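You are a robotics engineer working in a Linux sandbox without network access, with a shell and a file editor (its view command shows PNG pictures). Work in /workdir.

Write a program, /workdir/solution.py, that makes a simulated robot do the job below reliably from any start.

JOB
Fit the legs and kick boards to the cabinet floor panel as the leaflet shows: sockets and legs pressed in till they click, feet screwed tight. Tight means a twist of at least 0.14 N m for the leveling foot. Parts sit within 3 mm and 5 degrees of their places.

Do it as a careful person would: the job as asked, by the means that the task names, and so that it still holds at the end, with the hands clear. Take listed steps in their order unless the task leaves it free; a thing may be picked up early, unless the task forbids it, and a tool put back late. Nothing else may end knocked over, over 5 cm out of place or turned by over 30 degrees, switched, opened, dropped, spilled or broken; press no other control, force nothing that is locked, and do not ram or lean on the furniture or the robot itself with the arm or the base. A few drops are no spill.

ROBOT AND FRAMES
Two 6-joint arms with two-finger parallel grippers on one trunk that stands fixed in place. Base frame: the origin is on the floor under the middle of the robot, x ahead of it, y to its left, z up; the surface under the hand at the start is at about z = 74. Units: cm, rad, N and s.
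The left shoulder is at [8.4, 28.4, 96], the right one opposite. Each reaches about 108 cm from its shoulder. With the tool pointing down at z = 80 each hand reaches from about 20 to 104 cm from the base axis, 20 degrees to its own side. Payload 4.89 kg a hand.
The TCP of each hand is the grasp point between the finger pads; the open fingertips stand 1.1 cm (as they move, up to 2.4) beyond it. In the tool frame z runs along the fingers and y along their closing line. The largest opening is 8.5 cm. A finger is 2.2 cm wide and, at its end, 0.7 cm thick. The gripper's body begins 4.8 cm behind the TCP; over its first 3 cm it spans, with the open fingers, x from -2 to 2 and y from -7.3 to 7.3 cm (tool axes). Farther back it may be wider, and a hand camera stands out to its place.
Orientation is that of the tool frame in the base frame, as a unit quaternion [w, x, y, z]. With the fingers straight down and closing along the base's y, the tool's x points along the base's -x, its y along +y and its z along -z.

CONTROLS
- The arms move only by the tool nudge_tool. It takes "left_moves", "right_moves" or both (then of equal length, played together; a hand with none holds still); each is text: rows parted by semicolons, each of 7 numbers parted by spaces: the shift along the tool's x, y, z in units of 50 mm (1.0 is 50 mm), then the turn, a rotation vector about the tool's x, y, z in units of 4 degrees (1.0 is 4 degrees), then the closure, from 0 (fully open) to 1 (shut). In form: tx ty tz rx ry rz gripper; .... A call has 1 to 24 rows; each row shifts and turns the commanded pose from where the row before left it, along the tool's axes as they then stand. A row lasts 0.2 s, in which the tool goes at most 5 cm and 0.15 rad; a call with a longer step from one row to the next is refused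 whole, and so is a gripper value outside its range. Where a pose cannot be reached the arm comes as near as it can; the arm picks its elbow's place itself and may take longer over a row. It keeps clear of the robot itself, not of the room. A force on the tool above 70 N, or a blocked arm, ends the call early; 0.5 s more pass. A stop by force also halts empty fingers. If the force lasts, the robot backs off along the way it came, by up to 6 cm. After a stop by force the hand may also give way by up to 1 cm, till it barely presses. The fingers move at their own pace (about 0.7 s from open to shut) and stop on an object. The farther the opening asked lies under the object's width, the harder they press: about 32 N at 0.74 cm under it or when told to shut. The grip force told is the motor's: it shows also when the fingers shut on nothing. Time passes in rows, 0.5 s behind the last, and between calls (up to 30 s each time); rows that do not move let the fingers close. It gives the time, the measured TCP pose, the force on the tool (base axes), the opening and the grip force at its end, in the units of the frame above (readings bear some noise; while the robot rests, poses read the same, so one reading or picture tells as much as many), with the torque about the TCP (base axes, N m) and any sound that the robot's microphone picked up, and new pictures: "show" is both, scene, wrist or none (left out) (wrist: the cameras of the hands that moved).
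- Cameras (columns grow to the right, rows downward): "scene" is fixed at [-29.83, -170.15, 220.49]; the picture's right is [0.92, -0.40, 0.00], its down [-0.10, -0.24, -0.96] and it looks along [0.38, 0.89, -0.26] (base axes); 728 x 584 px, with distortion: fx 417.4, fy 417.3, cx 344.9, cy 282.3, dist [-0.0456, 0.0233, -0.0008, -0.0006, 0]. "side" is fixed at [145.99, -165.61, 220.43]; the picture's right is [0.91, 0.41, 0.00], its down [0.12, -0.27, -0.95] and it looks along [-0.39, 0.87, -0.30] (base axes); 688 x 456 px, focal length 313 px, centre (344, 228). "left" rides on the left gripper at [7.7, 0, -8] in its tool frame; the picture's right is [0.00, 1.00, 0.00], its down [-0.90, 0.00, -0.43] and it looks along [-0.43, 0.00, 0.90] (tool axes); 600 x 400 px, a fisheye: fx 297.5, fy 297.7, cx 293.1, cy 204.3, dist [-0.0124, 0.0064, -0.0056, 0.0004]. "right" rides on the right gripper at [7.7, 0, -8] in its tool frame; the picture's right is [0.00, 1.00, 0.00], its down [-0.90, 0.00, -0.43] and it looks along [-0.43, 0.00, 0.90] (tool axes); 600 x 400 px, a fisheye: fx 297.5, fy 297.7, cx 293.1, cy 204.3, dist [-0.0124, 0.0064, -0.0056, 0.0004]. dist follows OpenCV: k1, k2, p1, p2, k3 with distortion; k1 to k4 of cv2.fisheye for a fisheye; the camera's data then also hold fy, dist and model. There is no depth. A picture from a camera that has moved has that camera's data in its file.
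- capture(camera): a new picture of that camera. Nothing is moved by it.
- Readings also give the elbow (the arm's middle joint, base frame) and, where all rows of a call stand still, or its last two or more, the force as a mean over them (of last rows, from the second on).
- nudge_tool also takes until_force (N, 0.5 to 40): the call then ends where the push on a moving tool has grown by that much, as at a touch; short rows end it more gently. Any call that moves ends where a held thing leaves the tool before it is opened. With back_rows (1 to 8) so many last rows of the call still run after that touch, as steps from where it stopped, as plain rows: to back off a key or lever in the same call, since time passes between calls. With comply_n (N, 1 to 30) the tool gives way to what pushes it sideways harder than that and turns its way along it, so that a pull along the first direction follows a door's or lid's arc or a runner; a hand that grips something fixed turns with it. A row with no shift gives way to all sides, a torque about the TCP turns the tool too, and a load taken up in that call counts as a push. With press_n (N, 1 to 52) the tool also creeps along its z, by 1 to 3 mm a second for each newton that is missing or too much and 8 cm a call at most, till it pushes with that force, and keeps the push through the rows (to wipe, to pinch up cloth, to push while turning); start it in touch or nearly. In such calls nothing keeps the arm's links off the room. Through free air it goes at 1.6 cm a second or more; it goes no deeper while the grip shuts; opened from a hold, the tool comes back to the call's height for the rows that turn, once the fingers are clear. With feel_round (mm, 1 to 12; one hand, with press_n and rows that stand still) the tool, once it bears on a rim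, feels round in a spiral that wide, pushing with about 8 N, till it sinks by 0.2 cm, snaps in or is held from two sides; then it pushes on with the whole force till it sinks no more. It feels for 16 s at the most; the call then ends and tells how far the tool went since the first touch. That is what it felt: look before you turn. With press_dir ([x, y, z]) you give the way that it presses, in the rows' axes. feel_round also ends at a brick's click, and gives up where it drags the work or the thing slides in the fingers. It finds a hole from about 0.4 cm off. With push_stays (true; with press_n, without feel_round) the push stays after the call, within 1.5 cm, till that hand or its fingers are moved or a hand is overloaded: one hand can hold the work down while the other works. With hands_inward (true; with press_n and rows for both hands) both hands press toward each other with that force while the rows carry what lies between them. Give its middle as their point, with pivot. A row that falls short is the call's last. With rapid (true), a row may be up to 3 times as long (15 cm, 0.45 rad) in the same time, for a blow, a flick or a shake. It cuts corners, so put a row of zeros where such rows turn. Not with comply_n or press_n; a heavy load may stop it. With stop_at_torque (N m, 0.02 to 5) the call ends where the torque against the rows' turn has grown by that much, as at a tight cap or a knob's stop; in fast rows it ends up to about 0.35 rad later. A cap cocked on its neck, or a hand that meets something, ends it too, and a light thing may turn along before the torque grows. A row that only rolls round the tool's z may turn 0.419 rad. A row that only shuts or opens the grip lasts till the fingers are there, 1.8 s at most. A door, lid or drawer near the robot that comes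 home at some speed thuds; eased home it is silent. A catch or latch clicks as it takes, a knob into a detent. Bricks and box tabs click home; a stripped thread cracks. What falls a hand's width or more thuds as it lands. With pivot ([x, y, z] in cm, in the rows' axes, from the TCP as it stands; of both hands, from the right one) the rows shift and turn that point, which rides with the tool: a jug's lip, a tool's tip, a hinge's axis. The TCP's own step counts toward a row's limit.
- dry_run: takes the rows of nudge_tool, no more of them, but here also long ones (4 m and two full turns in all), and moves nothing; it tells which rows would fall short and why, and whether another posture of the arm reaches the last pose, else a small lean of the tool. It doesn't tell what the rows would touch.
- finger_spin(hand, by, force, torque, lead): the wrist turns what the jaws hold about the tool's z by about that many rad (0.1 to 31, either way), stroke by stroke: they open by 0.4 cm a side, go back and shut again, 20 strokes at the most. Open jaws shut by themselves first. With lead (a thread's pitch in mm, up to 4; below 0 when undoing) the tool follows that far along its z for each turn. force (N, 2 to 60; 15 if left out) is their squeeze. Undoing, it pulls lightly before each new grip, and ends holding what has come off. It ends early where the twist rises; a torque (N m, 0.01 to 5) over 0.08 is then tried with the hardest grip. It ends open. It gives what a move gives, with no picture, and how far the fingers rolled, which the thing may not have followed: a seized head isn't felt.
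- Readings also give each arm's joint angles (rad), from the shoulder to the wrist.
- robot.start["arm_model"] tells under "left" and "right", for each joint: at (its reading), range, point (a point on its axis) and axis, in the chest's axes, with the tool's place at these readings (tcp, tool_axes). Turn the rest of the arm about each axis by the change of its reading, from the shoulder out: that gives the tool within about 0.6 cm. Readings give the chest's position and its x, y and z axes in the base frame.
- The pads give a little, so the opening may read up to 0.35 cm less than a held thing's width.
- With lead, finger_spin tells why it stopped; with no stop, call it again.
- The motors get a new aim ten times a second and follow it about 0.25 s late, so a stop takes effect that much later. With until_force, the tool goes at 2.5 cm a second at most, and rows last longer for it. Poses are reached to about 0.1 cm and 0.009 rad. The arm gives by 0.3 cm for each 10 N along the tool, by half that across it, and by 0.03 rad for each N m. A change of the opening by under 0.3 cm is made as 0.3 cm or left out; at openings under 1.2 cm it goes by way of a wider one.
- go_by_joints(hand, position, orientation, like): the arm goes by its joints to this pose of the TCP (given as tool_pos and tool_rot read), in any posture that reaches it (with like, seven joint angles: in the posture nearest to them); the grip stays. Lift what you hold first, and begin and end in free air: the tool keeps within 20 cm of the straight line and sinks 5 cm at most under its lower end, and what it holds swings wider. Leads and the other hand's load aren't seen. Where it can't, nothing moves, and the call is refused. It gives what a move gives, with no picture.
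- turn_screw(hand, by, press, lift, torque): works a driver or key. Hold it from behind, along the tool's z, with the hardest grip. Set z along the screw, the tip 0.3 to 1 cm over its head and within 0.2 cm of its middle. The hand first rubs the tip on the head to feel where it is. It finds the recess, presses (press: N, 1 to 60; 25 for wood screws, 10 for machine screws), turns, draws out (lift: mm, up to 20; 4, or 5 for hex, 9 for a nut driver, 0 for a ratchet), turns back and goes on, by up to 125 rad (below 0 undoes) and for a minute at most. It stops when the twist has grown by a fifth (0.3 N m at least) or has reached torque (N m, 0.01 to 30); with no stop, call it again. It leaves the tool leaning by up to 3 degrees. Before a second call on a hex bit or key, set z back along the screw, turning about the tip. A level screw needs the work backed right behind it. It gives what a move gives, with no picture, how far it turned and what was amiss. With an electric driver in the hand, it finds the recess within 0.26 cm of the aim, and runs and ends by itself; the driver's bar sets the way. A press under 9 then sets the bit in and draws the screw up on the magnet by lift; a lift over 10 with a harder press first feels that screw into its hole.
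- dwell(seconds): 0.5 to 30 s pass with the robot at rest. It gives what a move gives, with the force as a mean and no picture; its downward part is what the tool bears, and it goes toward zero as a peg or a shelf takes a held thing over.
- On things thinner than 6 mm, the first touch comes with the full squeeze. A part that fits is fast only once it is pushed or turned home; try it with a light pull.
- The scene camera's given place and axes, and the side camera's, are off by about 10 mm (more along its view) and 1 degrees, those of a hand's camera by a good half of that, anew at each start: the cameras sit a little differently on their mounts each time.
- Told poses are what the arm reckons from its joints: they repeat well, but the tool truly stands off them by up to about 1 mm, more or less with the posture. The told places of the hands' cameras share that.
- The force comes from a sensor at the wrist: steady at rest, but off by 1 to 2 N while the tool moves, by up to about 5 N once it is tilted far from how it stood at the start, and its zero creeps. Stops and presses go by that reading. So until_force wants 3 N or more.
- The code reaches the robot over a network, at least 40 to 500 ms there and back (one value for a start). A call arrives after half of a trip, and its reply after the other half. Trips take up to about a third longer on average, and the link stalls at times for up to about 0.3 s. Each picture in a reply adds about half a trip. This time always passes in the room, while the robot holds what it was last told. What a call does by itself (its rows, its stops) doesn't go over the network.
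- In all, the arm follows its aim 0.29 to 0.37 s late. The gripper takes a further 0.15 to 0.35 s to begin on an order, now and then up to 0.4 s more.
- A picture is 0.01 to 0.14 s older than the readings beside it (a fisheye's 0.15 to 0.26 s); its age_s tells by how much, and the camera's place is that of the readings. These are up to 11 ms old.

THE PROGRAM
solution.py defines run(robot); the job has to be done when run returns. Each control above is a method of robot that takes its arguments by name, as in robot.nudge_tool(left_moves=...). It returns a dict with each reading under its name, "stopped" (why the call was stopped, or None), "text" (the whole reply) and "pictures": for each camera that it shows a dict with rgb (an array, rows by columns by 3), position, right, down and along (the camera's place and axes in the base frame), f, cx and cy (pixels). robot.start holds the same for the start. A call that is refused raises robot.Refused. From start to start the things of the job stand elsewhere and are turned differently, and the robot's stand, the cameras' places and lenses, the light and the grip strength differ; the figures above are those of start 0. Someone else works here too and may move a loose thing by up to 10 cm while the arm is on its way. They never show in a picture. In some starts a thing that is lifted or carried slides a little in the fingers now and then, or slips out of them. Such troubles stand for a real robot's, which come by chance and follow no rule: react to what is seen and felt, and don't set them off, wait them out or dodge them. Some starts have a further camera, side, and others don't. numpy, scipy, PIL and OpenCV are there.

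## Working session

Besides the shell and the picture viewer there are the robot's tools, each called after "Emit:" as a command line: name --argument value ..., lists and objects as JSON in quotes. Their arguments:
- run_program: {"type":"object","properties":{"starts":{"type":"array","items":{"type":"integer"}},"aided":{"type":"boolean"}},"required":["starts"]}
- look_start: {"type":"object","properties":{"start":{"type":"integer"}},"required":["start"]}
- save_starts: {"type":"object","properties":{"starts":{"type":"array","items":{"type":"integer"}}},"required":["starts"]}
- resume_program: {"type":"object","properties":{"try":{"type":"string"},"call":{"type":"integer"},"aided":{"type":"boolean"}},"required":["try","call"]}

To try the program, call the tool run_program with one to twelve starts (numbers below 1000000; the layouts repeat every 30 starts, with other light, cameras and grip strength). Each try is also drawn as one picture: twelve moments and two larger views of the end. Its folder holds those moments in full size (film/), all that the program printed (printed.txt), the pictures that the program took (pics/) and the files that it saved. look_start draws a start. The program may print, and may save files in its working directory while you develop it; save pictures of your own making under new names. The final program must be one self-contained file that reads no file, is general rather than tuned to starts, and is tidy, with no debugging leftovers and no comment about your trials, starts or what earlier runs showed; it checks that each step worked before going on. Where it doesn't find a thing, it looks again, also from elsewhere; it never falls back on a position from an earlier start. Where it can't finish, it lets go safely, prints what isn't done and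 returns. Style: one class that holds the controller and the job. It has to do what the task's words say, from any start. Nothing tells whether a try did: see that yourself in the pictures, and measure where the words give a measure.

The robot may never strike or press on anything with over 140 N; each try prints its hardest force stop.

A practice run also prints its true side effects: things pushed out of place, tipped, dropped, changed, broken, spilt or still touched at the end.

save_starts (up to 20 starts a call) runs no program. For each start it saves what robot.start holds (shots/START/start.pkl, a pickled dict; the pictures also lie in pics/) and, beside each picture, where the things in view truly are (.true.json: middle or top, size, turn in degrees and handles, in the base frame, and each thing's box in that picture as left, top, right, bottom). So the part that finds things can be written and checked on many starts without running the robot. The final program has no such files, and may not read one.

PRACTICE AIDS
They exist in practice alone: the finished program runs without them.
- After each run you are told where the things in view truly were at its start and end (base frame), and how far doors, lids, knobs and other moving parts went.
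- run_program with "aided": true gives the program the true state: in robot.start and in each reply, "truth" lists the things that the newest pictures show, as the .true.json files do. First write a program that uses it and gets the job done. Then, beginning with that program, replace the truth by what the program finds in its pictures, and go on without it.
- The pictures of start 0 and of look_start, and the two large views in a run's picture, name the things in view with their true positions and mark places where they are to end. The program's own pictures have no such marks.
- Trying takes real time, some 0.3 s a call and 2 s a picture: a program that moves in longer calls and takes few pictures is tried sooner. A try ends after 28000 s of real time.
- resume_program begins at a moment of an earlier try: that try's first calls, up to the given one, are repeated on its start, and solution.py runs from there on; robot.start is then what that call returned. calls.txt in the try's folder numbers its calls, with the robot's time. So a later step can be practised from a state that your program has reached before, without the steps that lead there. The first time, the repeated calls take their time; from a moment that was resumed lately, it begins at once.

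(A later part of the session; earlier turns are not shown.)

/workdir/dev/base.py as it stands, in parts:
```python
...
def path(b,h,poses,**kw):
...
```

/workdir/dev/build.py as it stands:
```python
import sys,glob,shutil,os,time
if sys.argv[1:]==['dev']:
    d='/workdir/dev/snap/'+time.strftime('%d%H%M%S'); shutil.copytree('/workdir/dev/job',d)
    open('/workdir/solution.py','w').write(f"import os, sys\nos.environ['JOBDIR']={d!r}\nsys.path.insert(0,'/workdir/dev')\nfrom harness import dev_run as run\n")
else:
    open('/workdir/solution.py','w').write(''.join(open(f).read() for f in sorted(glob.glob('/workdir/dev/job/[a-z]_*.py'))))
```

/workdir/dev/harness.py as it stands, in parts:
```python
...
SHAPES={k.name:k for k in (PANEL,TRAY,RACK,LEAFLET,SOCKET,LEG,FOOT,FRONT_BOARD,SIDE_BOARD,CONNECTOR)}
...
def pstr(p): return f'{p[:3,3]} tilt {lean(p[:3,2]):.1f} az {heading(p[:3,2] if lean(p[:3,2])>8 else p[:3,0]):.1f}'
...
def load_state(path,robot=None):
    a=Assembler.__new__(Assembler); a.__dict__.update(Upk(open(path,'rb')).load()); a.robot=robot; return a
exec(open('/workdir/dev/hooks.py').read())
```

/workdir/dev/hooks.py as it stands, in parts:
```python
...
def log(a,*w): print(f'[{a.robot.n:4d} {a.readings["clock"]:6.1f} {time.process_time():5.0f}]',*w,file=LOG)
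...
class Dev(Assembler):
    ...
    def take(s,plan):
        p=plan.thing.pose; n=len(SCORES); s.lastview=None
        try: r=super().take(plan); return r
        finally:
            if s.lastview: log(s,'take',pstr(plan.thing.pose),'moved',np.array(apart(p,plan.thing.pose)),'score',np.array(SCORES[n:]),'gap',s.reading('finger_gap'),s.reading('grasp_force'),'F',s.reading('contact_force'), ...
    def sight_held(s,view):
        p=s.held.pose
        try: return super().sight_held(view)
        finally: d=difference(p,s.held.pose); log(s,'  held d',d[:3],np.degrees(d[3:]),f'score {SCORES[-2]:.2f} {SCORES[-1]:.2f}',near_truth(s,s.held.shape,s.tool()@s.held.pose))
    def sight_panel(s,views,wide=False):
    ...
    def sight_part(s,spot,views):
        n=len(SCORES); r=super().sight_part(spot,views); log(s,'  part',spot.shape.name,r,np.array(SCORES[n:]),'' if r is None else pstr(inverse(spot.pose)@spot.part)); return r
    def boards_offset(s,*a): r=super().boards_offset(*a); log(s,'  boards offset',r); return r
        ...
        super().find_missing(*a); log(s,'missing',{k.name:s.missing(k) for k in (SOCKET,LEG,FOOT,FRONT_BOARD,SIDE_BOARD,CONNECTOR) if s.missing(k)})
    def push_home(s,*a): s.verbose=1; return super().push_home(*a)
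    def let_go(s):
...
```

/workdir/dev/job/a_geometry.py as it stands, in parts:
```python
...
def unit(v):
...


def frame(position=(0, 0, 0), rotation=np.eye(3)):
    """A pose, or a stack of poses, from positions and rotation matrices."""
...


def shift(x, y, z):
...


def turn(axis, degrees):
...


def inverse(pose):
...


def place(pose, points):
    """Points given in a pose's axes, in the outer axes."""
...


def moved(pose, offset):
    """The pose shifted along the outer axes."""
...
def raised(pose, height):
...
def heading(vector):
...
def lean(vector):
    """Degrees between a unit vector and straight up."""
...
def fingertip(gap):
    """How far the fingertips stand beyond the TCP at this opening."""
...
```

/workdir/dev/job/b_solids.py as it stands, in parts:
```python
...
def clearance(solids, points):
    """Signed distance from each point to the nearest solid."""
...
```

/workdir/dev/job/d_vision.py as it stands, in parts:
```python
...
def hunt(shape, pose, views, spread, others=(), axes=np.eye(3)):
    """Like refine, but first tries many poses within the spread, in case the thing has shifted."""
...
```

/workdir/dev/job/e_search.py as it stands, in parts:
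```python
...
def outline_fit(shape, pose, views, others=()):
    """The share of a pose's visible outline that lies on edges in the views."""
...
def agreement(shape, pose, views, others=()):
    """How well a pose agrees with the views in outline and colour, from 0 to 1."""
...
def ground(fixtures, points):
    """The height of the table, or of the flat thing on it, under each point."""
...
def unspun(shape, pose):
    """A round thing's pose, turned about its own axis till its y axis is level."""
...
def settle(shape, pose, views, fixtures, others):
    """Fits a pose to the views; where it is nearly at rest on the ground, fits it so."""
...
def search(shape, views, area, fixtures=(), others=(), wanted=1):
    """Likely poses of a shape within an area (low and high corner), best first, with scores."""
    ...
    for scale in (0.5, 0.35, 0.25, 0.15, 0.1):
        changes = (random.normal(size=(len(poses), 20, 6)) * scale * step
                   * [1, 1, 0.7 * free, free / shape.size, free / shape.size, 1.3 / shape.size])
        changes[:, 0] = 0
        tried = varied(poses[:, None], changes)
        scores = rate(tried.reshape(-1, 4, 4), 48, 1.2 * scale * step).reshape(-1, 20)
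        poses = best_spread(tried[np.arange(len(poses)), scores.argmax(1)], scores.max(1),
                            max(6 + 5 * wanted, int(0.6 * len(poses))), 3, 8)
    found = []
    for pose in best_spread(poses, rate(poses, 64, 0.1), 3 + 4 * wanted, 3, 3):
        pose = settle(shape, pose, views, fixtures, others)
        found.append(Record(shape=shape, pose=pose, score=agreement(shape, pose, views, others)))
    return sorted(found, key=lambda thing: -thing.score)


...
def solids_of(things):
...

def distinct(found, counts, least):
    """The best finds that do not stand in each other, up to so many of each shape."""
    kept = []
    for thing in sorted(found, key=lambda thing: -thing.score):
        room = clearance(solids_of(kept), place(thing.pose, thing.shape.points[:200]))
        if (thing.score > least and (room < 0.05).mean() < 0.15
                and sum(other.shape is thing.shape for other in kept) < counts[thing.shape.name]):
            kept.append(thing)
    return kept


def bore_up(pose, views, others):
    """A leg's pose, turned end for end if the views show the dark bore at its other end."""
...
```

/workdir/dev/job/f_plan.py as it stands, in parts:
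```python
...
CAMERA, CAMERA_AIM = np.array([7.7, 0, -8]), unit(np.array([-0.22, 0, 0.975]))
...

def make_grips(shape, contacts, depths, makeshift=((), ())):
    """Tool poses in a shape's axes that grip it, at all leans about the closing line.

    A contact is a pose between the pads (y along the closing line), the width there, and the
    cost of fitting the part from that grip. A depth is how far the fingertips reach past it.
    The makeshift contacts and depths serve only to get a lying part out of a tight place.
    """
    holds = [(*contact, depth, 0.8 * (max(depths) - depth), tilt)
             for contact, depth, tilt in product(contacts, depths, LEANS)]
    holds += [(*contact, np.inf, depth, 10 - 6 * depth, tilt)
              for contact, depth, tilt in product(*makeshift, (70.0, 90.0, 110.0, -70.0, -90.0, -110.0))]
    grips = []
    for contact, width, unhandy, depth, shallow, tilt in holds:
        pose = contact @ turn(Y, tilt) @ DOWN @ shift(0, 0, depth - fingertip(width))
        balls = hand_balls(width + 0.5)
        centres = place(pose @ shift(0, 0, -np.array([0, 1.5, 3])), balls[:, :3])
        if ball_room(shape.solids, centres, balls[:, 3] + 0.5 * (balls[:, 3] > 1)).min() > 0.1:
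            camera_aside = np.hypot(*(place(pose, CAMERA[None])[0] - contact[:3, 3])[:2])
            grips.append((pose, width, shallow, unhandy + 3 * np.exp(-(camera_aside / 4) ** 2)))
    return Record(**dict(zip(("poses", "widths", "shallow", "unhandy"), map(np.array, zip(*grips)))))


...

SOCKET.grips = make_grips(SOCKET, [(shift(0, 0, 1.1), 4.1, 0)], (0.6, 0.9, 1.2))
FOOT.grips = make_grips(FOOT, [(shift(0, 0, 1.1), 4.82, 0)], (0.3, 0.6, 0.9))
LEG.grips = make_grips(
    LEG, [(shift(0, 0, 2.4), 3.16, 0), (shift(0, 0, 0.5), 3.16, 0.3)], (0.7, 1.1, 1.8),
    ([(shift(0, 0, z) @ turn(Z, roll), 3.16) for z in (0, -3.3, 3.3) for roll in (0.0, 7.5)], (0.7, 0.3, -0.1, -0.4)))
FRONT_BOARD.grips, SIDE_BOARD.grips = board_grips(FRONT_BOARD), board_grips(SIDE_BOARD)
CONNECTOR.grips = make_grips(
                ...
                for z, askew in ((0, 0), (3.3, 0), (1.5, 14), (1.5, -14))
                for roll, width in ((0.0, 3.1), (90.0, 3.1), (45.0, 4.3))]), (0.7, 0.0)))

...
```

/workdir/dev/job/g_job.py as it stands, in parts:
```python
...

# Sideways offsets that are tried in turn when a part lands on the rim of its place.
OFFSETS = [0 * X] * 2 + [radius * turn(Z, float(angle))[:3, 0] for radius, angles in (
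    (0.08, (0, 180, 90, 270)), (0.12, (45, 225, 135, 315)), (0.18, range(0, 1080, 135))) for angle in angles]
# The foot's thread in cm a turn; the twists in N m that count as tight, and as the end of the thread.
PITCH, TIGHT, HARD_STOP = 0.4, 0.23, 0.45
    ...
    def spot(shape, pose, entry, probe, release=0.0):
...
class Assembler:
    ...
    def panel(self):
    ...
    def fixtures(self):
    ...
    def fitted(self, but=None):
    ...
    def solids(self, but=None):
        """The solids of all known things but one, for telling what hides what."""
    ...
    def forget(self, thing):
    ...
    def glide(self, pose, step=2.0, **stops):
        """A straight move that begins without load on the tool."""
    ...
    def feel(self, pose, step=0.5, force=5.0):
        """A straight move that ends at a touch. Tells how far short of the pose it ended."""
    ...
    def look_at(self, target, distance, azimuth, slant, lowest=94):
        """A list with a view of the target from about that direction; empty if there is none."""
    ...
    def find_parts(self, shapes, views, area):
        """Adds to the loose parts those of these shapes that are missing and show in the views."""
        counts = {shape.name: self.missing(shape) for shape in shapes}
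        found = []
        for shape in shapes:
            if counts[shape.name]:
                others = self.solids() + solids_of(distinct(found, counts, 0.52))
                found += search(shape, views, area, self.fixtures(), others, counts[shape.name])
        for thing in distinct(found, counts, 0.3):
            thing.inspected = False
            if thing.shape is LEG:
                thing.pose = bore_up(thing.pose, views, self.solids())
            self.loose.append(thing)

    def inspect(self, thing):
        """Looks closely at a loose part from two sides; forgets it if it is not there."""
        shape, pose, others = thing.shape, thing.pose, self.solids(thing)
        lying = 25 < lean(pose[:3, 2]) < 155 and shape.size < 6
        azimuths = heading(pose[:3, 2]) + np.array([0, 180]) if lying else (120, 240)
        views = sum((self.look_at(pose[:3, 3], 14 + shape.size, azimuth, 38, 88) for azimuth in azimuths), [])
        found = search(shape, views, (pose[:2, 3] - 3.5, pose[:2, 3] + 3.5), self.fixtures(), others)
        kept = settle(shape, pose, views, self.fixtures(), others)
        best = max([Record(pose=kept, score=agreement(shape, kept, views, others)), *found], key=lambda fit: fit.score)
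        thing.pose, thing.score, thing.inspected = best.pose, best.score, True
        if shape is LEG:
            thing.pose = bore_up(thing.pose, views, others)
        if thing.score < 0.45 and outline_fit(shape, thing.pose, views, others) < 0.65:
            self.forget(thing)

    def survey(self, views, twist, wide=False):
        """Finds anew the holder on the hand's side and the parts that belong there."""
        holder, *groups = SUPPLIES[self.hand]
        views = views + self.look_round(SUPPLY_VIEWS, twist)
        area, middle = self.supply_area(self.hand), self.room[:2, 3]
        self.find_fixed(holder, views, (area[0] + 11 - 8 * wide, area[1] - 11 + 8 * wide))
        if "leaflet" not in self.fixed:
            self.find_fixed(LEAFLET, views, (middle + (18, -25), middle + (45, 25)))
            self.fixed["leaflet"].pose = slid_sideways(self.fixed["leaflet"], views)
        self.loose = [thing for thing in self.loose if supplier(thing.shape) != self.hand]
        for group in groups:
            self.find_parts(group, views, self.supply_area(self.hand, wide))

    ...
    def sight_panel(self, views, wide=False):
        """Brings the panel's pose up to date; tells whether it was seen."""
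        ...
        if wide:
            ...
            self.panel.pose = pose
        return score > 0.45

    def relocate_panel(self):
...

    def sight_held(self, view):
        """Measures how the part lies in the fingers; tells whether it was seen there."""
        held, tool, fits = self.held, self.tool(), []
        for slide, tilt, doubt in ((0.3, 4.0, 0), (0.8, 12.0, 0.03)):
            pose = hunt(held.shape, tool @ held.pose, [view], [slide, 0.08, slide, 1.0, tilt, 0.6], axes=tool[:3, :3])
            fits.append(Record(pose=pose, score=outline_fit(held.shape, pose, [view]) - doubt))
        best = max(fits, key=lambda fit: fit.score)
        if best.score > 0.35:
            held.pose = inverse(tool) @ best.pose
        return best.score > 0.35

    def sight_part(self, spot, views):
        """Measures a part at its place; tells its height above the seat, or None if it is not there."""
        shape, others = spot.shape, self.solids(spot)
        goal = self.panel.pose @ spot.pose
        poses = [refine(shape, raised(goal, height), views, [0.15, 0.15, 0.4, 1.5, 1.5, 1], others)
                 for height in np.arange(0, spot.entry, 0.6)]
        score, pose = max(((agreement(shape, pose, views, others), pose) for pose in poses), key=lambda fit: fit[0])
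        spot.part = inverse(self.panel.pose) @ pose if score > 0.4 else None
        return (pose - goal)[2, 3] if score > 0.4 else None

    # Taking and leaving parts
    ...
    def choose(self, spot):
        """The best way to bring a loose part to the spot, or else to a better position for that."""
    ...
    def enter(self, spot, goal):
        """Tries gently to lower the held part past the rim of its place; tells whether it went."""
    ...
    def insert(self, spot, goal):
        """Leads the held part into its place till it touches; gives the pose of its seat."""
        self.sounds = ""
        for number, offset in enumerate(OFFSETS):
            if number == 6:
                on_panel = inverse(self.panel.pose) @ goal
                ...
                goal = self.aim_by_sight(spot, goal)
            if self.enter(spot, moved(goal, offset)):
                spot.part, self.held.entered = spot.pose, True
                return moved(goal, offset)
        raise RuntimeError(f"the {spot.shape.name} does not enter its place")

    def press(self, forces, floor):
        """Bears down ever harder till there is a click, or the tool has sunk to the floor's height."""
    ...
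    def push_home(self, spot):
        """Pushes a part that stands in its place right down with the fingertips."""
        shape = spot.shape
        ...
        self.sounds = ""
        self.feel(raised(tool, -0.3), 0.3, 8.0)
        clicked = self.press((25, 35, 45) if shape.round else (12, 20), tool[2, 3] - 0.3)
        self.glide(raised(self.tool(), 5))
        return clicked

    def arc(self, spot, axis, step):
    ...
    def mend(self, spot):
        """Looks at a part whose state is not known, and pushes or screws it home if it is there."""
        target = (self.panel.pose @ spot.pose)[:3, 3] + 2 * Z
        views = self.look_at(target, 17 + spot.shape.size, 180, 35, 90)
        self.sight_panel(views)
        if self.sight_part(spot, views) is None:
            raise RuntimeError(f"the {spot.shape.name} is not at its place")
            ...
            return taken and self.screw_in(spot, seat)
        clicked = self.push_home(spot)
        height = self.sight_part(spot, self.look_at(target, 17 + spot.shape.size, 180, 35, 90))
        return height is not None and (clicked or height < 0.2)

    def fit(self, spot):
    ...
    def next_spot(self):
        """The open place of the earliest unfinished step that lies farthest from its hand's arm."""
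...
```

```bash
cd /workdir && python3 - <<'E'
def sub(p,pairs):
    s=open(p).read()
    for a,b in pairs:
        assert s.count(a)==1,(a,s.count(a)); s=s.replace(a,b)
    open(p,'w').write(s)
sub('dev/job/f_plan.py',[
("makeshift=((), ())):","makeshift=((), (), ())):"),
("    The makeshift contacts and depths serve only to get a lying part out of a tight place.","    The makeshift contacts, depths and leans only get a part out of a tight place, or turn it over."),
('''    holds += [(*contact, np.inf, depth, 10 - 6 * depth, tilt)
              for contact, depth, tilt in product(*makeshift, (70.0, 90.0, 110.0, -70.0, -90.0, -110.0))]
''','''    holds += [(*contact, np.inf, depth, 10 - 6 * depth, sign * tilt)
              for contact, depth, tilt, sign in product(*makeshift, (1.0, -1.0))]
'''),
('''SOCKET.grips = make_grips(SOCKET, [(shift(0, 0, 1.1), 4.1, 0)], (0.6, 0.9, 1.2))
FOOT.grips = make_grips(FOOT, [(shift(0, 0, 1.1), 4.82, 0)], (0.3, 0.6, 0.9))
''','''ACROSS, FROM_BELOW = (70, 90, 110), (90, 110, 125, 140, 155)
SOCKET.grips = make_grips(SOCKET, [(shift(0, 0, 1.1), 4.1, 0)], (0.6, 0.9, 1.2),
                          ([(shift(0, 0, -0.55), 5.4)], (0.8, 0.4), FROM_BELOW))
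FOOT.grips = make_grips(FOOT, [(shift(0, 0, 1.1), 4.82, 0)], (0.3, 0.6, 0.9),
                        ([(shift(0, 0, -1.2), 1.6)], (0.6, 0.3), FROM_BELOW))
'''),
("for roll in (0.0, 7.5)], (0.7, 0.3, -0.1, -0.4)))","for roll in (0.0, 7.5)],\n     (0.7, 0.3, -0.1, -0.4), ACROSS))"),
("(45.0, 4.3))]), (0.7, 0.0)))","(45.0, 4.3))]), (0.7, 0.0), ACROSS))"),
])
sub('dev/job/e_search.py',[
('''def distinct(found, counts, least):
    """The best finds that do not stand in each other, up to so many of each shape."""''','''def distinct(found, counts, least, known):
    """The best finds that stand neither in each other nor in known things, up to so many of each shape."""'''),
("room = clearance(solids_of(kept), place","room = clearance(solids_of(kept + known), place"),
])
s=open('dev/job/g_job.py').read()
old_inspect=s[s.index("    def inspect(self"):s.index("    def survey(self")]
old_held=s[s.index("    def sight_held(self"):s.index("    def sight_part(self")]
sub('dev/job/g_job.py',[
("        found = []\n        for shape in shapes:","        found, known = [], self.loose + self.fitted()\n        for shape in shapes:"),
("distinct(found, counts, 0.52)","distinct(found, counts, 0.52, known)"),
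("distinct(found, counts, 0.3)","distinct(found, counts, 0.3, known)"),
(old_inspect,'''    def inspect(self, thing):
        """Looks closely at a loose part from two sides, or four; forgets it if it is not there."""
        shape, others, views = thing.shape, self.solids(thing), []
        lying = 25 < lean(thing.pose[:3, 2]) < 155 and shape.size < 6
        azimuths = heading(thing.pose[:3, 2]) + np.array([0, 180]) if lying else np.array([120, 240])
        for twist in (0, 70):
            middle = thing.pose[:3, 3]
            for azimuth in azimuths + twist:
                views += self.look_at(middle, 14 + shape.size, azimuth, 38, 88)
            found = search(shape, views, (middle[:2] - 3.5, middle[:2] + 3.5), self.fixtures(), others)
            kept = settle(shape, thing.pose, views, self.fixtures(), others)
            best = max([Record(pose=kept, score=agreement(shape, kept, views, others)), *found],
                       key=lambda fit: fit.score)
            if best.score > 0.45 or outline_fit(shape, best.pose, views, others) > 0.65:
                thing.pose = bore_up(best.pose, views, others) if shape is LEG else best.pose
                thing.score, thing.inspected = best.score, True
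                return
        self.forget(thing)

'''),
(old_held,'''    def sight_held(self, view):
        """Measures how the part lies in the fingers; tells whether that is about as it was thought."""
        held, tool = self.held, self.tool()
        pads = shift(0, 0, fingertip(held.width) - 0.8)

        def fit(swing, slide, tilt, doubt):
            start = tool @ pads @ turn(Y, swing) @ inverse(pads) @ held.pose
            pose = hunt(held.shape, start, [view], [slide, 0.08, slide, 1.0, tilt, 0.6], axes=tool[:3, :3])
            return Record(pose=pose, swing=swing, score=outline_fit(held.shape, pose, [view]) - doubt)

        fits = [fit(0.0, 0.3, 4, 0), fit(0.0, 0.8, 12, 0.03)]
        if max(fits[0].score, fits[1].score) < 0.42:
            fits += [fit(swing, 0.8, 12, 0.1) for swing in np.arange(30.0, 360, 30)]
        best = max(fits, key=lambda fit: fit.score)
        if best.score > 0.35:
            held.pose = inverse(tool) @ best.pose
        return best.score > 0.35 and not best.swing

'''),
('''# Sideways offsets that are tried in turn when a part lands on the rim of its place.
OFFSETS = [0 * X] * 2 + [radius * turn(Z, float(angle))[:3, 0] for radius, angles in (
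    (0.08, (0, 180, 90, 270)), (0.12, (45, 225, 135, 315)), (0.18, range(0, 1080, 135))) for angle in angles]
''','''# Offsets along and across the camera's view that are tried in turn when a part lands on a rim.
OFFSETS = [(0, 0)] * 2 + [(sign * along, sign * across) for along, across in (
    (0.1, 0), (0, 0.08), (0.1, 0.08), (0.1, -0.08), (0.2, 0), (0, 0.17), (0.2, 0.1), (0.2, -0.1), (0.3, 0))
    for sign in (-1, 1)]
'''),
('''        for number, offset in enumerate(OFFSETS):
            if number == 6:''','''        for number, (along, across) in enumerate(OFFSETS):
            if number == 6:'''),
('''            if self.enter(spot, moved(goal, offset)):
                spot.part, self.held.entered = spot.pose, True
                return moved(goal, offset)
''','''            ahead = unit((self.tool() @ (self.held.pose[:, 3] - [*CAMERA, 1]))[:3] * (1, 1, 0))
            seat = moved(goal, along * ahead + across * np.cross(Z, ahead))
            if self.enter(spot, seat):
                spot.part, self.held.entered = spot.pose, True
                return seat
'''),
('''        """Pushes a part that stands in its place right down with the fingertips."""''','''        """Pushes a part that stands in its place down with the fingertips; tells whether it is home."""'''),
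('''        clicked = self.press((25, 35, 45) if shape.round else (12, 20), tool[2, 3] - 0.3)
        self.glide(raised(self.tool(), 5))
        return clicked
''','''        clicked = self.press((25, 35, 45) if shape.round else (14,), tool[2, 3] - 0.4)
        above = (self.tool() - tool)[2, 3]
        self.glide(raised(self.tool(), 5))
        return clicked or -0.25 < above < 0.2
'''),
("        self.feel(raised(tool, -0.3), 0.3, 8.0)\n","        self.feel(raised(tool, -0.4), 0.3, 8.0)\n"),
('''        clicked = self.push_home(spot)
        height = self.sight_part(spot, self.look_at(target, 17 + spot.shape.size, 180, 35, 90))
        return height is not None and (clicked or height < 0.2)
''','''        return self.push_home(spot) and self.sight_part(spot, self.look_at(*viewpoint))
'''),
('''        target = (self.panel.pose @ spot.pose)[:3, 3] + 2 * Z
        views = self.look_at(target, 17 + spot.shape.size, 180, 35, 90)
        self.sight_panel(views)
        if self.sight_part(spot, views) is None:''','''        viewpoint = (self.panel.pose @ spot.pose)[:3, 3] + 2 * Z, 17 + spot.shape.size, 180, 35, 90
        views = self.look_at(*viewpoint)
        self.sight_panel(views)
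        if not self.sight_part(spot, views):'''),
('''"""Measures a part at its place; tells its height above the seat, or None if it is not there."""''','''"""Measures how a part stands at its place; tells whether it is there."""'''),
("        return (pose - goal)[2, 3] if score > 0.4 else None\n","        return score > 0.4\n"),
])
sub('dev/hooks.py',[("'' if r is None else pstr(inverse(spot.pose)@spot.part)","pstr(inverse(spot.pose)@spot.part) if r else ''"),
("f'score {SCORES[-2]:.2f} {SCORES[-1]:.2f}'","'score',np.array(SCORES[n:])"),("        p=s.held.pose\n        try: return super().sight_held","        p=s.held.pose; n=len(SCORES)\n        try: return super().sight_held"),
("def push_home(s,*a): s.verbose=1; return super().push_home(*a)","def push_home(s,*a): r=super().push_home(*a); log(s,'  pushed',r); return r"),
("np.array(SCORES[n:]),pstr(inv","round(max(SCORES[n:]),2),pstr(inv")])
E
cat > dev/t28.py <<'E'
import sys; sys.path.insert(0,'/workdir/dev')
from top import *
print({k:len(v.grips.poses) for k,v in SHAPES.items() if hasattr(v,'grips')})
for f,sh in (('runs/016_start58/st_0036_socket.pkl',SOCKET),('runs/016_start37/'+sorted(x for x in os.listdir('runs/016_start37') if 'foot' in x)[0],FOOT)):
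  for xy in ((60,20),(66,-5)):
    a=load_state(f); a.robot=Record(n=0); a.__class__=Dev
    a.loose=[t for t in a.loose if t.shape is not sh]; p=np.r_[xy,0.]; p[2]=ground(a.fixtures(),p[None])[0]
    t=Record(shape=sh,pose=frame(p)@sh.rests[2 if sh is SOCKET else 3]); a.loose.append(t)
    for k in range(4):
        pl=a.choose(a.next_spot())
        if not pl or pl.final: print('end',pl is not None); break
        t.pose=unspun(sh,pl.goal)
E
python3 dev/t28.py | cut -c1-200
```

```text
{'socket': 63, 'leg': 270, 'foot': 83, 'front board': 82, 'side board': 82, 'connector': 708}
[   0  104.5     6] plan left socket [60.   20.   75.78] tilt 180.0 az 0.0 cost 17.6 final False open 7.4 lean 40->34 cam [10.22 -5.9  -2.63] tcp [ 0.66 -0.38 -1.46] goal [73.28  2.44 78.29] (0.9s)
[   0  104.5     6] plan left socket [73.28  2.44 78.29] tilt 105.9 az -134.8 cost 6.2 final True open 6.1 lean 56->50 cam [-12.07   0.     1.17] tcp [-0.99  0.    1.93] goal [86.8  -6.02 76.5 ] (0.1s
end True
[   0  104.5     7] plan left socket [66.   -5.   77.58] tilt 180.0 az 0.0 cost 17.5 final False open 7.4 lean 40->34 cam [ 0.   11.8  -2.63] tcp [ 0.    0.76 -1.46] goal [73.29 -2.56 78.29] (0.8s)
[   0  104.5     7] plan left socket [73.29 -2.56 78.29] tilt 106.1 az 45.2 cost 6.1 final True open 6.1 lean 58->50 cam [-11.65   3.12   1.17] tcp [-0.95  0.26  1.93] goal [86.8  -6.02 76.5 ] (0.0s)
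end True
[   0  734.2     9] plan right foot [60.   20.   78.25] tilt 180.0 az 0.0 cost 12.5 final False open 6.8 lean 45->45 cam [12.36  0.   -0.37] tcp [ 1.26  0.   -0.16] goal [ 76.52 -32.53  77.58] (2.2s)
[   0  734.2    10] plan right foot [ 76.52 -32.53  77.58] tilt 89.9 az 129.5 cost 6.3 final True open 6.8 lean 33->60 cam [-11.4    3.06  -0.98] tcp [-0.99  0.27  1.69] goal [ 88.52 -17.68  84.8 ] (0
end True
[   0  734.2    14] plan left foot [66.   -5.   77.65] tilt 180.0 az 0.0 cost 25.5 final False open 3.6 lean 70->20 cam [  6.84  -0.   -11.88] tcp [ 1.95  0.   -1.91] goal [84.81 -8.24 78.24] (3.6s)
[   0  734.2    14] plan right foot [84.81 -8.24 78.24] tilt 90.1 az -88.9 cost 7.3 final True open 6.8 lean 33->60 cam [-11.4   -3.06  -0.98] tcp [-0.99 -0.27  1.69] goal [ 88.52 -17.68  84.8 ] (0.8s
end True
```

```bash
cd /workdir && sed -i 's/return clicked or -0.25 < above < 0.2/return clicked or -0.2 < above < 0.3/' dev/job/g_job.py
python3 dev/build.py dev
```

```text
(no output)
```

Emit:
run_program --starts '[63,72,86,88,32,34,36,38]' --aided true

```text
start 63: the program ran to its end; ended at 909 s after 344 calls; force stops 0; side effects: none; picture: runs/017_start63/film.png
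truly, at the start (base frame, cm): cabinet floor panel middle [83.3, -7.9, 74.9], turned -93.0 degrees; front kick board middle [82.0, -39.4, 79.3], turned 0.0 degrees; side kick board middle [82.3, -48.2, 79.3], turned 0.0 degrees; corner connector middle [102.6, -28.6, 75.5], turned -88.0 degrees; leg socket middle [65.9, 16.5, 76.1], turned 173.0 degrees; cabinet leg middle [64.3, -33.3, 76.1], turned -118.0 degrees; leveling foot middle [82.3, 22.7, 76.5], turned -92.0 degrees; leg socket middle [82.0, 14.2, 77.1], turned -92.0 degrees; cabinet leg middle [76.4, -30.3, 79.4], turned -90.0 degrees; leveling foot middle [92.3, 22.4, 76.5], turned -92.0 degrees; leg socket middle [92.0, 13.9, 77.1], turned -92.0 degrees; cabinet leg middle [71.4, -29.0, 76.8], turned 22.0 degrees; leveling foot middle [72.5, 31.5, 76.5], turned -92.0 degrees; leg socket middle [72.3, 23.0, 77.1], turned -92.0 degrees; cabinet leg middle [88.8, -30.3, 79.4], turned -90.0 degrees; leveling foot middle [82.5, 31.2, 76.5], turned -92.0 degrees
truly, at the end (base frame, cm): cabinet floor panel middle [83.3, -7.9, 74.9], turned -93.0 degrees; front kick board middle [73.8, -6.1, 79.9], turned -94.0 degrees; side kick board middle [84.0, -18.6, 79.9], turned -3.0 degrees; corner connector middle [78.3, -24.3, 75.5], turned -94.0 degrees; leg socket middle [74.3, -16.9, 76.5], turned 141.0 degrees; cabinet leg middle [75.4, 2.0, 80.5], turned -131.0 degrees; leveling foot middle [82.3, 22.7, 76.5], turned -92.0 degrees; leg socket middle [92.4, 1.1, 76.5], turned -96.0 degrees; cabinet leg middle [91.3, -17.9, 80.5], turned -83.0 degrees; leveling foot middle [92.3, 22.4, 76.5], turned -92.0 degrees; leg socket middle [75.4, 2.0, 76.5], turned -101.0 degrees; cabinet leg middle [74.3,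 -16.9, 80.5], turned -75.0 degrees; leveling foot middle [72.5, 31.5, 76.5], turned -92.0 degrees; leg socket middle [91.3, -17.9, 76.5], turned -124.0 degrees; cabinet leg middle [92.4, 1.1, 80.5], turned -63.0 degrees; leveling foot middle [82.5, 31.2, 76.5], turned -92.0 degrees
Trouble: the connector is not in the fingers.
Trouble: no connector can be gripped where it lies.
Trouble: no connector can be gripped where it lies.
Trouble: no connector can be gripped where it lies.
Trouble: no connector can be gripped where it lies.
Trouble: no connector can be gripped where it lies.
Traceback (most recent call last):
  File "<string>", line 106, in dev_run
  File "g_job.py", line 736, in do_job
  File "<string>", line 94, in work
KeyboardInterrupt: too many troubles

start 72: the program ran to its end; ended at 1449 s after 566 calls; force stops 0; side effects: none; picture: runs/017_start72/film.png
truly, at the start (base frame, cm): cabinet floor panel middle [78.7, -8.8, 74.9], turned -90.0 degrees; front kick board middle [77.0, -39.4, 79.3], turned 0.0 degrees; side kick board middle [77.3, -48.2, 79.3], turned 0.0 degrees; corner connector middle [96.6, -31.0, 76.3], turned -106.0 degrees; leg socket middle [65.7, 12.7, 77.1], turned -85.0 degrees; cabinet leg middle [62.4, -27.5, 76.8], turned 141.0 degrees; leveling foot middle [74.9, 22.1, 76.5], turned -85.0 degrees; leg socket middle [75.6, 13.6, 77.1], turned -85.0 degrees; cabinet leg middle [69.5, -26.8, 76.8], turned 106.0 degrees; leveling foot middle [84.8, 23.0, 76.5], turned -85.0 degrees; leg socket middle [85.6, 14.5, 77.1], turned -85.0 degrees; cabinet leg middle [77.6, -30.3, 79.4], turned -90.0 degrees; leveling foot middle [64.1, 29.7, 76.5], turned -85.0 degrees; leg socket middle [64.9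, 21.2, 77.1], turned -85.0 degrees; cabinet leg middle [85.5, -27.8, 76.8], turned -108.0 degrees; leveling foot middle [74.1, 30.6, 76.5], turned -85.0 degrees
truly, at the end (base frame, cm): cabinet floor panel middle [78.6, -8.7, 74.9], turned -91.0 degrees; front kick board middle [69.0, -7.3, 79.9], turned -91.0 degrees; side kick board middle [79.9, -19.4, 79.9], turned -1.0 degrees; corner connector middle [66.7, -21.4, 79.9], turned -177.0 degrees; leg socket middle [87.0, -18.3, 76.5], turned -119.0 degrees; cabinet leg middle [87.0, -18.3, 80.5], turned 162.0 degrees; leveling foot middle [87.2, 0.7, 84.8], turned -102.0 degrees; leg socket middle [70.0, -18.1, 76.5], turned -111.0 degrees; cabinet leg middle [70.2, 0.8, 80.5], turned 68.0 degrees; leveling foot middle [70.0, -18.1, 84.8], turned -119.0 degrees; leg socket middle [70.2, 0.8, 76.5], turned -93.0 degrees; cabinet leg middle [87.2, 0.7, 80.5], turned -71.0 degrees; leveling foot middle [87.0, -18.3, 84.8], turned -113.0 degrees; leg socket middle [87.2, 0.7, 76.5], turned -101.0 degrees; cabinet leg middle [70.0, -18.1, 80.5], turned 159.0 degrees; leveling foot middle [70.2, 0.8, 84.8], turned -104.0 degrees

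start 86: the program ran to its end; ended at 1641 s after 585 calls; force stops 0; side effects: none; picture: runs/017_start86/film.png
truly, at the start (base frame, cm): cabinet floor panel middle [80.3, -9.0, 74.9], turned -90.0 degrees; front kick board middle [74.5, -39.5, 79.3], turned 2.0 degrees; side kick board middle [81.1, -59.6, 75.7], turned -171.0 degrees; corner connector middle [88.7, -28.1, 79.3], turned 164.0 degrees; leg socket middle [66.5, 12.2, 77.1], turned -86.0 degrees; cabinet leg middle [78.5, -46.2, 76.8], turned -100.0 degrees; leveling foot middle [75.9, 21.3, 76.5], turned -86.0 degrees; leg socket middle [76.4, 12.9, 77.1], turned -86.0 degrees; cabinet leg middle [75.4, -31.9, 76.8], turned 160.0 degrees; leveling foot middle [85.9, 22.0, 76.5], turned -86.0 degrees; leg socket middle [86.4, 13.5, 77.1], turned -86.0 degrees; cabinet leg middle [64.2, -25.6, 75.6], turned 90.0 degrees; leveling foot middle [65.4, 29.2, 76.5], turned -86.0 degrees; leg socket middle [65.9, 20.7, 77.1], turned -86.0 degrees; cabinet leg middle [81.0, -30.2, 79.4], turned -88.0 degrees; leveling foot middle [75.4, 29.8, 76.5], turned -86.0 degrees
truly, at the end (base frame, cm): cabinet floor panel middle [80.0, -9.3, 74.9], turned -91.0 degrees; front kick board middle [70.4, -7.8, 79.9], turned -91.0 degrees; side kick board middle [81.3, -20.0, 79.9], turned 0.0 degrees; corner connector middle [68.2, -21.9, 79.9], turned -90.0 degrees; leg socket middle [88.6, 0.1, 76.5], turned -105.0 degrees; cabinet leg middle [71.4, -18.6, 80.5], turned 48.0 degrees; leveling foot middle [88.6, 0.1, 84.8], turned -108.0 degrees; leg socket middle [71.4, -18.6, 76.5], turned -103.0 degrees; cabinet leg middle [88.4, -18.9, 80.5], turned 113.0 degrees; leveling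 foot middle [71.6, 0.3, 84.8], turned -111.0 degrees; leg socket middle [71.6, 0.3, 76.5], turned -87.0 degrees; cabinet leg middle [71.6, 0.3, 80.5], turned 161.0 degrees; leveling foot middle [88.4, -18.9, 84.8], turned -128.0 degrees; leg socket middle [88.4, -18.9, 76.5], turned -114.0 degrees; cabinet leg middle [88.6, 0.1, 80.5], turned -80.0 degrees; leveling foot middle [71.4, -18.6, 84.8], turned -117.0 degrees

start 88: the program ran to its end; ended at 822 s after 330 calls; force stops 0; side effects: leg tube3 is still touched; picture: runs/017_start88/film.png
truly, at the start (base frame, cm): cabinet floor panel middle [77.3, 2.5, 74.9], turned -180.0 degrees; front kick board middle [75.9, -30.2, 79.3], turned -7.0 degrees; side kick board middle [75.1, -39.0, 79.3], turned -7.0 degrees; corner connector middle [99.6, -28.1, 75.3], turned -87.0 degrees; leg socket middle [68.0, 22.4, 77.1], turned -90.0 degrees; cabinet leg middle [62.4, -20.2, 76.8], turned 27.0 degrees; leveling foot middle [78.0, 31.0, 76.5], turned -90.0 degrees; leg socket middle [78.0, 22.5, 77.1], turned -90.0 degrees; cabinet leg middle [84.9, -24.0, 76.8], turned 85.0 degrees; leveling foot middle [88.0, 31.0, 76.5], turned -90.0 degrees; leg socket middle [88.0, 22.5, 77.1], turned -90.0 degrees; cabinet leg middle [73.4, -13.4, 75.6], turned 87.0 degrees; leveling foot middle [68.0, 39.4, 76.5], turned -90.0 degrees; leg socket middle [68.0, 30.9, 77.1], turned -90.0 degrees; cabinet leg middle [85.1, -14.9, 75.6], turned 63.0 degrees; leveling foot middle [78.0, 39.5, 76.5], turned -90.0 degrees
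truly, at the end (base frame, cm): cabinet floor panel middle [77.4, 2.5, 74.9], turned -180.0 degrees; front kick board middle [75.9, -30.2, 79.3], turned -7.0 degrees; side kick board middle [75.1, -39.0, 79.3], turned -7.0 degrees; corner connector middle [99.6, -28.1, 75.3], turned -87.0 degrees; leg socket middle [87.0, -6.0, 76.5], turned -74.0 degrees; cabinet leg middle [86.9, 11.0, 80.5], turned 150.0 degrees; leveling foot middle [78.0, 31.0, 76.5], turned -90.0 degrees; leg socket middle [67.9, 10.9, 76.5], turned -105.0 degrees; cabinet leg middle [87.0, -6.0, 80.5], turned 162.0 degrees; leveling foot middle [88.0, 31.0, 76.5], turned -90.0 degrees; leg socket middle [86.9, 11.0, 76.5], turned -95.0 degrees; cabinet leg middle [73.4, -13.4, 75.6], turned 87.0 degrees; leveling foot middle [68.0, 39.4, 76.5], turned -90.0 degrees; leg socket middle [68.0, -6.1, 76.5], turned -125.0 degrees; cabinet leg middle [68.0, 10.9, 80.4], turned 86.0 degrees; leveling foot middle [78.0, 39.5, 76.5], turned -90.0 degrees
Trouble: 44 is not a number from 0.5 to 40.
Trouble: 45 is not a number from 0.5 to 40.
Trouble: 45 is not a number from 0.5 to 40.
Trouble: 45 is not a number from 0.5 to 40.
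Trouble: 45 is not a number from 0.5 to 40.
Trouble: 45 is not a number from 0.5 to 40.
Traceback (most recent call last):
  File "<string>", line 106, in dev_run
  File "g_job.py", line 736, in do_job
  File "<string>", line 94, in work
KeyboardInterrupt: too many troubles

start 32: the program ran to its end; ended at 1791 s after 704 calls; force stops 0; side effects: none; picture: runs/017_start32/film.png
truly, at the start (base frame, cm): cabinet floor panel middle [79.2, -9.0, 74.9], turned -94.0 degrees; front kick board middle [75.4, -39.4, 79.3], turned -4.0 degrees; side kick board middle [75.1, -48.2, 79.3], turned -4.0 degrees; corner connector middle [97.7, -30.4, 75.5], turned 93.0 degrees; leg socket middle [67.2, 13.2, 77.1], turned -90.0 degrees; cabinet leg middle [66.3, -28.6, 76.8], turned -47.0 degrees; leveling foot middle [77.2, 21.7, 76.5], turned -90.0 degrees; leg socket middle [77.2, 13.2, 77.1], turned -90.0 degrees; cabinet leg middle [61.1, -24.2, 75.6], turned -100.0 degrees; leveling foot middle [87.2, 21.7, 76.5], turned -90.0 degrees; leg socket middle [87.2, 13.2, 77.1], turned -90.0 degrees; cabinet leg middle [71.7, -30.3, 76.8], turned -73.0 degrees; leveling foot middle [67.2, 30.2, 76.5], turned -90.0 degrees; leg socket middle [60.7, 22.7, 76.0], turned -46.0 degrees; cabinet leg middle [86.1, -31.9, 76.8], turned -165.0 degrees; leveling foot middle [77.2, 30.2, 76.5], turned -90.0 degrees
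truly, at the end (base frame, cm): cabinet floor panel middle [78.9, -9.2, 74.9], turned -95.0 degrees; front kick board middle [69.3, -7.1, 79.9], turned -95.0 degrees; side kick board middle [79.4, -20.0, 79.9], turned -5.0 degrees; corner connector middle [66.1, -20.9, 79.9], turned -97.0 degrees; leg socket middle [88.2, -0.4, 76.5], turned -97.0 degrees; cabinet leg middle [71.2, 0.9, 80.5], turned 160.0 degrees; leveling foot middle [88.2, -0.4, 84.8], turned -110.0 degrees; leg socket middle [86.6, -19.4, 76.5], turned -111.0 degrees; cabinet leg middle [69.7, -18.0, 80.5], turned -151.0 degrees; leveling foot middle [69.7, -18.0, 84.8], turned -117.0 degrees; leg socket middle [71.2, 0.9, 76.5], turned -95.0 degrees; cabinet leg middle [86.6, -19.4, 80.5], turned -176.0 degrees; leveling foot middle [86.6, -19.4, 84.8], turned -129.0 degrees; leg socket middle [69.7, -18.0, 76.5], turned -77.0 degrees; cabinet leg middle [88.2, -0.4, 80.5], turned -89.0 degrees; leveling foot middle [71.2, 0.9, 84.8], turned -120.0 degrees

start 34: the program ran to its end; ended at 1499 s after 566 calls; force stops 0; side effects: none; picture: runs/017_start34/film.png
truly, at the start (base frame, cm): cabinet floor panel middle [78.7, -8.8, 74.9], turned -90.0 degrees; front kick board middle [77.0, -39.4, 79.3], turned 0.0 degrees; side kick board middle [77.3, -48.2, 79.3], turned 0.0 degrees; corner connector middle [90.3, -30.0, 79.3], turned -90.0 degrees; leg socket middle [67.2, 13.2, 77.1], turned -90.0 degrees; cabinet leg middle [62.8, -32.8, 76.8], turned -153.0 degrees; leveling foot middle [77.2, 21.7, 76.5], turned -90.0 degrees; leg socket middle [77.2, 13.2, 77.1], turned -90.0 degrees; cabinet leg middle [60.7, -24.2, 75.6], turned -110.0 degrees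; leveling foot middle [87.2, 21.7, 76.5], turned -90.0 degrees; leg socket middle [87.2, 13.2, 77.1], turned -90.0 degrees; cabinet leg middle [73.9, -29.0, 76.8], turned 78.0 degrees; leveling foot middle [67.2, 30.2, 76.5], turned -90.0 degrees; leg socket middle [59.0, 21.9, 75.9], turned 4.0 degrees; cabinet leg middle [83.8, -30.3, 79.4], turned -90.0 degrees; leveling foot middle [77.2, 30.2, 76.5], turned -90.0 degrees
truly, at the end (base frame, cm): cabinet floor panel middle [79.0, -8.8, 74.9], turned -91.0 degrees; front kick board middle [69.4, -7.3, 79.9], turned -91.0 degrees; side kick board middle [80.1, -19.5, 79.9], turned -1.0 degrees; corner connector middle [67.0, -21.2, 79.9], turned -91.0 degrees; leg socket middle [87.3, -18.5, 76.5], turned -120.0 degrees; cabinet leg middle [70.8, 0.9, 80.5], turned -125.0 degrees; leveling foot middle [70.8, 0.9, 84.8], turned -113.0 degrees; leg socket middle [87.8, 0.5, 76.5], turned -99.0 degrees; cabinet leg middle [87.3, -18.5, 80.5], turned 148.0 degrees; leveling foot middle [70.3, -18.1, 84.8], turned -117.0 degrees; leg socket middle [70.8, 0.9, 76.5], turned -109.0 degrees; cabinet leg middle [70.3, -18.1, 80.5], turned -152.0 degrees; leveling foot middle [87.3, -18.5, 84.8], turned -133.0 degrees; leg socket middle [70.3, -18.1, 76.5], turned -35.0 degrees; cabinet leg middle [87.8, 0.5, 80.5], turned -74.0 degrees; leveling foot middle [87.8, 0.5, 84.8], turned -113.0 degrees
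Trouble: no leg is found.
Trouble: the leg is not where it was.

start 36: the program ran to its end; ended at 1658 s after 638 calls; force stops 0; side effects: none; picture: runs/017_start36/film.png
truly, at the start (base frame, cm): cabinet floor panel middle [78.0, -3.6, 74.9], turned -90.0 degrees; front kick board middle [77.0, -34.4, 79.3], turned 0.0 degrees; side kick board middle [77.3, -43.2, 79.3], turned 0.0 degrees; corner connector middle [95.7, -29.8, 75.5], turned 162.0 degrees; leg socket middle [67.8, 18.0, 77.1], turned -85.0 degrees; cabinet leg middle [59.1, -27.9, 76.1], turned -141.0 degrees; leveling foot middle [77.0, 27.3, 76.5], turned -85.0 degrees; leg socket middle [77.7, 18.8, 77.1], turned -85.0 degrees; cabinet leg middle [82.5, -25.9, 76.8], turned -16.0 degrees; leveling foot middle [86.9, 28.2, 76.5], turned -85.0 degrees; leg socket middle [87.7, 19.7, 77.1], turned -85.0 degrees; cabinet leg middle [77.6, -25.3, 79.4], turned -90.0 degrees; leveling foot middle [66.3, 34.9, 76.5], turned -85.0 degrees; leg socket middle [60.6, 27.2, 76.0], turned 124.0 degrees; cabinet leg middle [65.4, -22.3, 76.8], turned -78.0 degrees; leveling foot middle [76.2, 35.8, 76.5], turned -85.0 degrees
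truly, at the end (base frame, cm): cabinet floor panel middle [78.1, -3.2, 74.9], turned -89.0 degrees; front kick board middle [68.4, -2.1, 79.9], turned -89.0 degrees; side kick board middle [79.8, -13.8, 79.9], turned 1.0 degrees; corner connector middle [66.8, -16.3, 79.9], turned -175.0 degrees; leg socket middle [86.8, -12.5, 76.5], turned -78.0 degrees; cabinet leg middle [69.4, 6.1, 80.5], turned -137.0 degrees; leveling foot middle [86.4, 6.5, 84.8], turned -97.0 degrees; leg socket middle [86.4, 6.5, 76.5], turned -89.0 degrees; cabinet leg middle [69.8, -12.9, 80.5], turned 166.0 degrees; leveling foot middle [69.8, -12.9, 84.8], turned -121.0 degrees; leg socket middle [69.8, -12.9, 76.5], turned -111.0 degrees; cabinet leg middle [86.4, 6.5, 80.5], turned -72.0 degrees; leveling foot middle [86.8, -12.5, 84.8], turned -123.0 degrees; leg socket middle [69.4, 6.1, 76.5], turned 106.0 degrees; cabinet leg middle [86.8, -12.5, 80.5], turned -152.0 degrees; leveling foot middle [69.4, 6.1, 84.8], turned -113.0 degrees
Trouble: the connector is not at its place.

start 38: the program ran to its end; ended at 1418 s after 557 calls; force stops 0; side effects: none; picture: runs/017_start38/film.png
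truly, at the start (base frame, cm): cabinet floor panel middle [80.1, -12.8, 74.9], turned -87.0 degrees; front kick board middle [77.0, -44.4, 79.3], turned 0.0 degrees; side kick board middle [85.3, -56.4, 78.1], turned -1.0 degrees; corner connector middle [99.1, -36.0, 75.5], turned 95.0 degrees; leg socket middle [64.4, 9.8, 77.1], turned -93.0 degrees; cabinet leg middle [58.6, -25.4, 75.6], turned -83.0 degrees; leveling foot middle [74.8, 17.7, 76.5], turned -93.0 degrees; leg socket middle [74.4, 9.3, 77.1], turned -93.0 degrees; cabinet leg middle [69.4, -34.9, 76.8], turned -128.0 degrees; leveling foot middle [84.8, 17.2, 76.5], turned -93.0 degrees; leg socket middle [84.3, 8.7, 77.1], turned -93.0 degrees; cabinet leg middle [77.6, -35.3, 79.4], turned -90.0 degrees; leveling foot middle [65.2, 26.8, 76.5], turned -93.0 degrees; leg socket middle [64.8, 18.3, 77.1], turned -93.0 degrees; cabinet leg middle [86.2, -36.7, 76.8], turned 120.0 degrees; leveling foot middle [75.2, 26.2, 76.5], turned -93.0 degrees
truly, at the end (base frame, cm): cabinet floor panel middle [80.2, -13.6, 74.9], turned -90.0 degrees; front kick board middle [70.6, -12.3, 79.9], turned -89.0 degrees; side kick board middle [81.7, -24.2, 79.9], turned 0.0 degrees; corner connector middle [68.6, -26.3, 79.9], turned 180.0 degrees; leg socket middle [88.6, -4.0, 76.5], turned -114.0 degrees; cabinet leg middle [71.6, -4.1, 80.5], turned -92.0 degrees; leveling foot middle [88.6, -4.0, 84.8], turned -102.0 degrees; leg socket middle [71.8, -23.1, 76.5], turned -119.0 degrees; cabinet leg middle [88.8, -23.0, 80.5], turned -99.0 degrees; leveling foot middle [71.6, -4.1, 84.8], turned -103.0 degrees; leg socket middle [71.6, -4.1, 76.5], turned -105.0 degrees; cabinet leg middle [88.6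, -4.0, 80.5], turned -70.0 degrees; leveling foot middle [88.8, -23.0, 84.8], turned -132.0 degrees; leg socket middle [88.8, -23.0, 76.5], turned -127.0 degrees; cabinet leg middle [71.8, -23.1, 80.5], turned 179.0 degrees; leveling foot middle [71.8, -23.1, 84.8], turned -119.0 degrees
Trouble: the side board is not in the fingers.
Trouble: the connector is not where it was.
```

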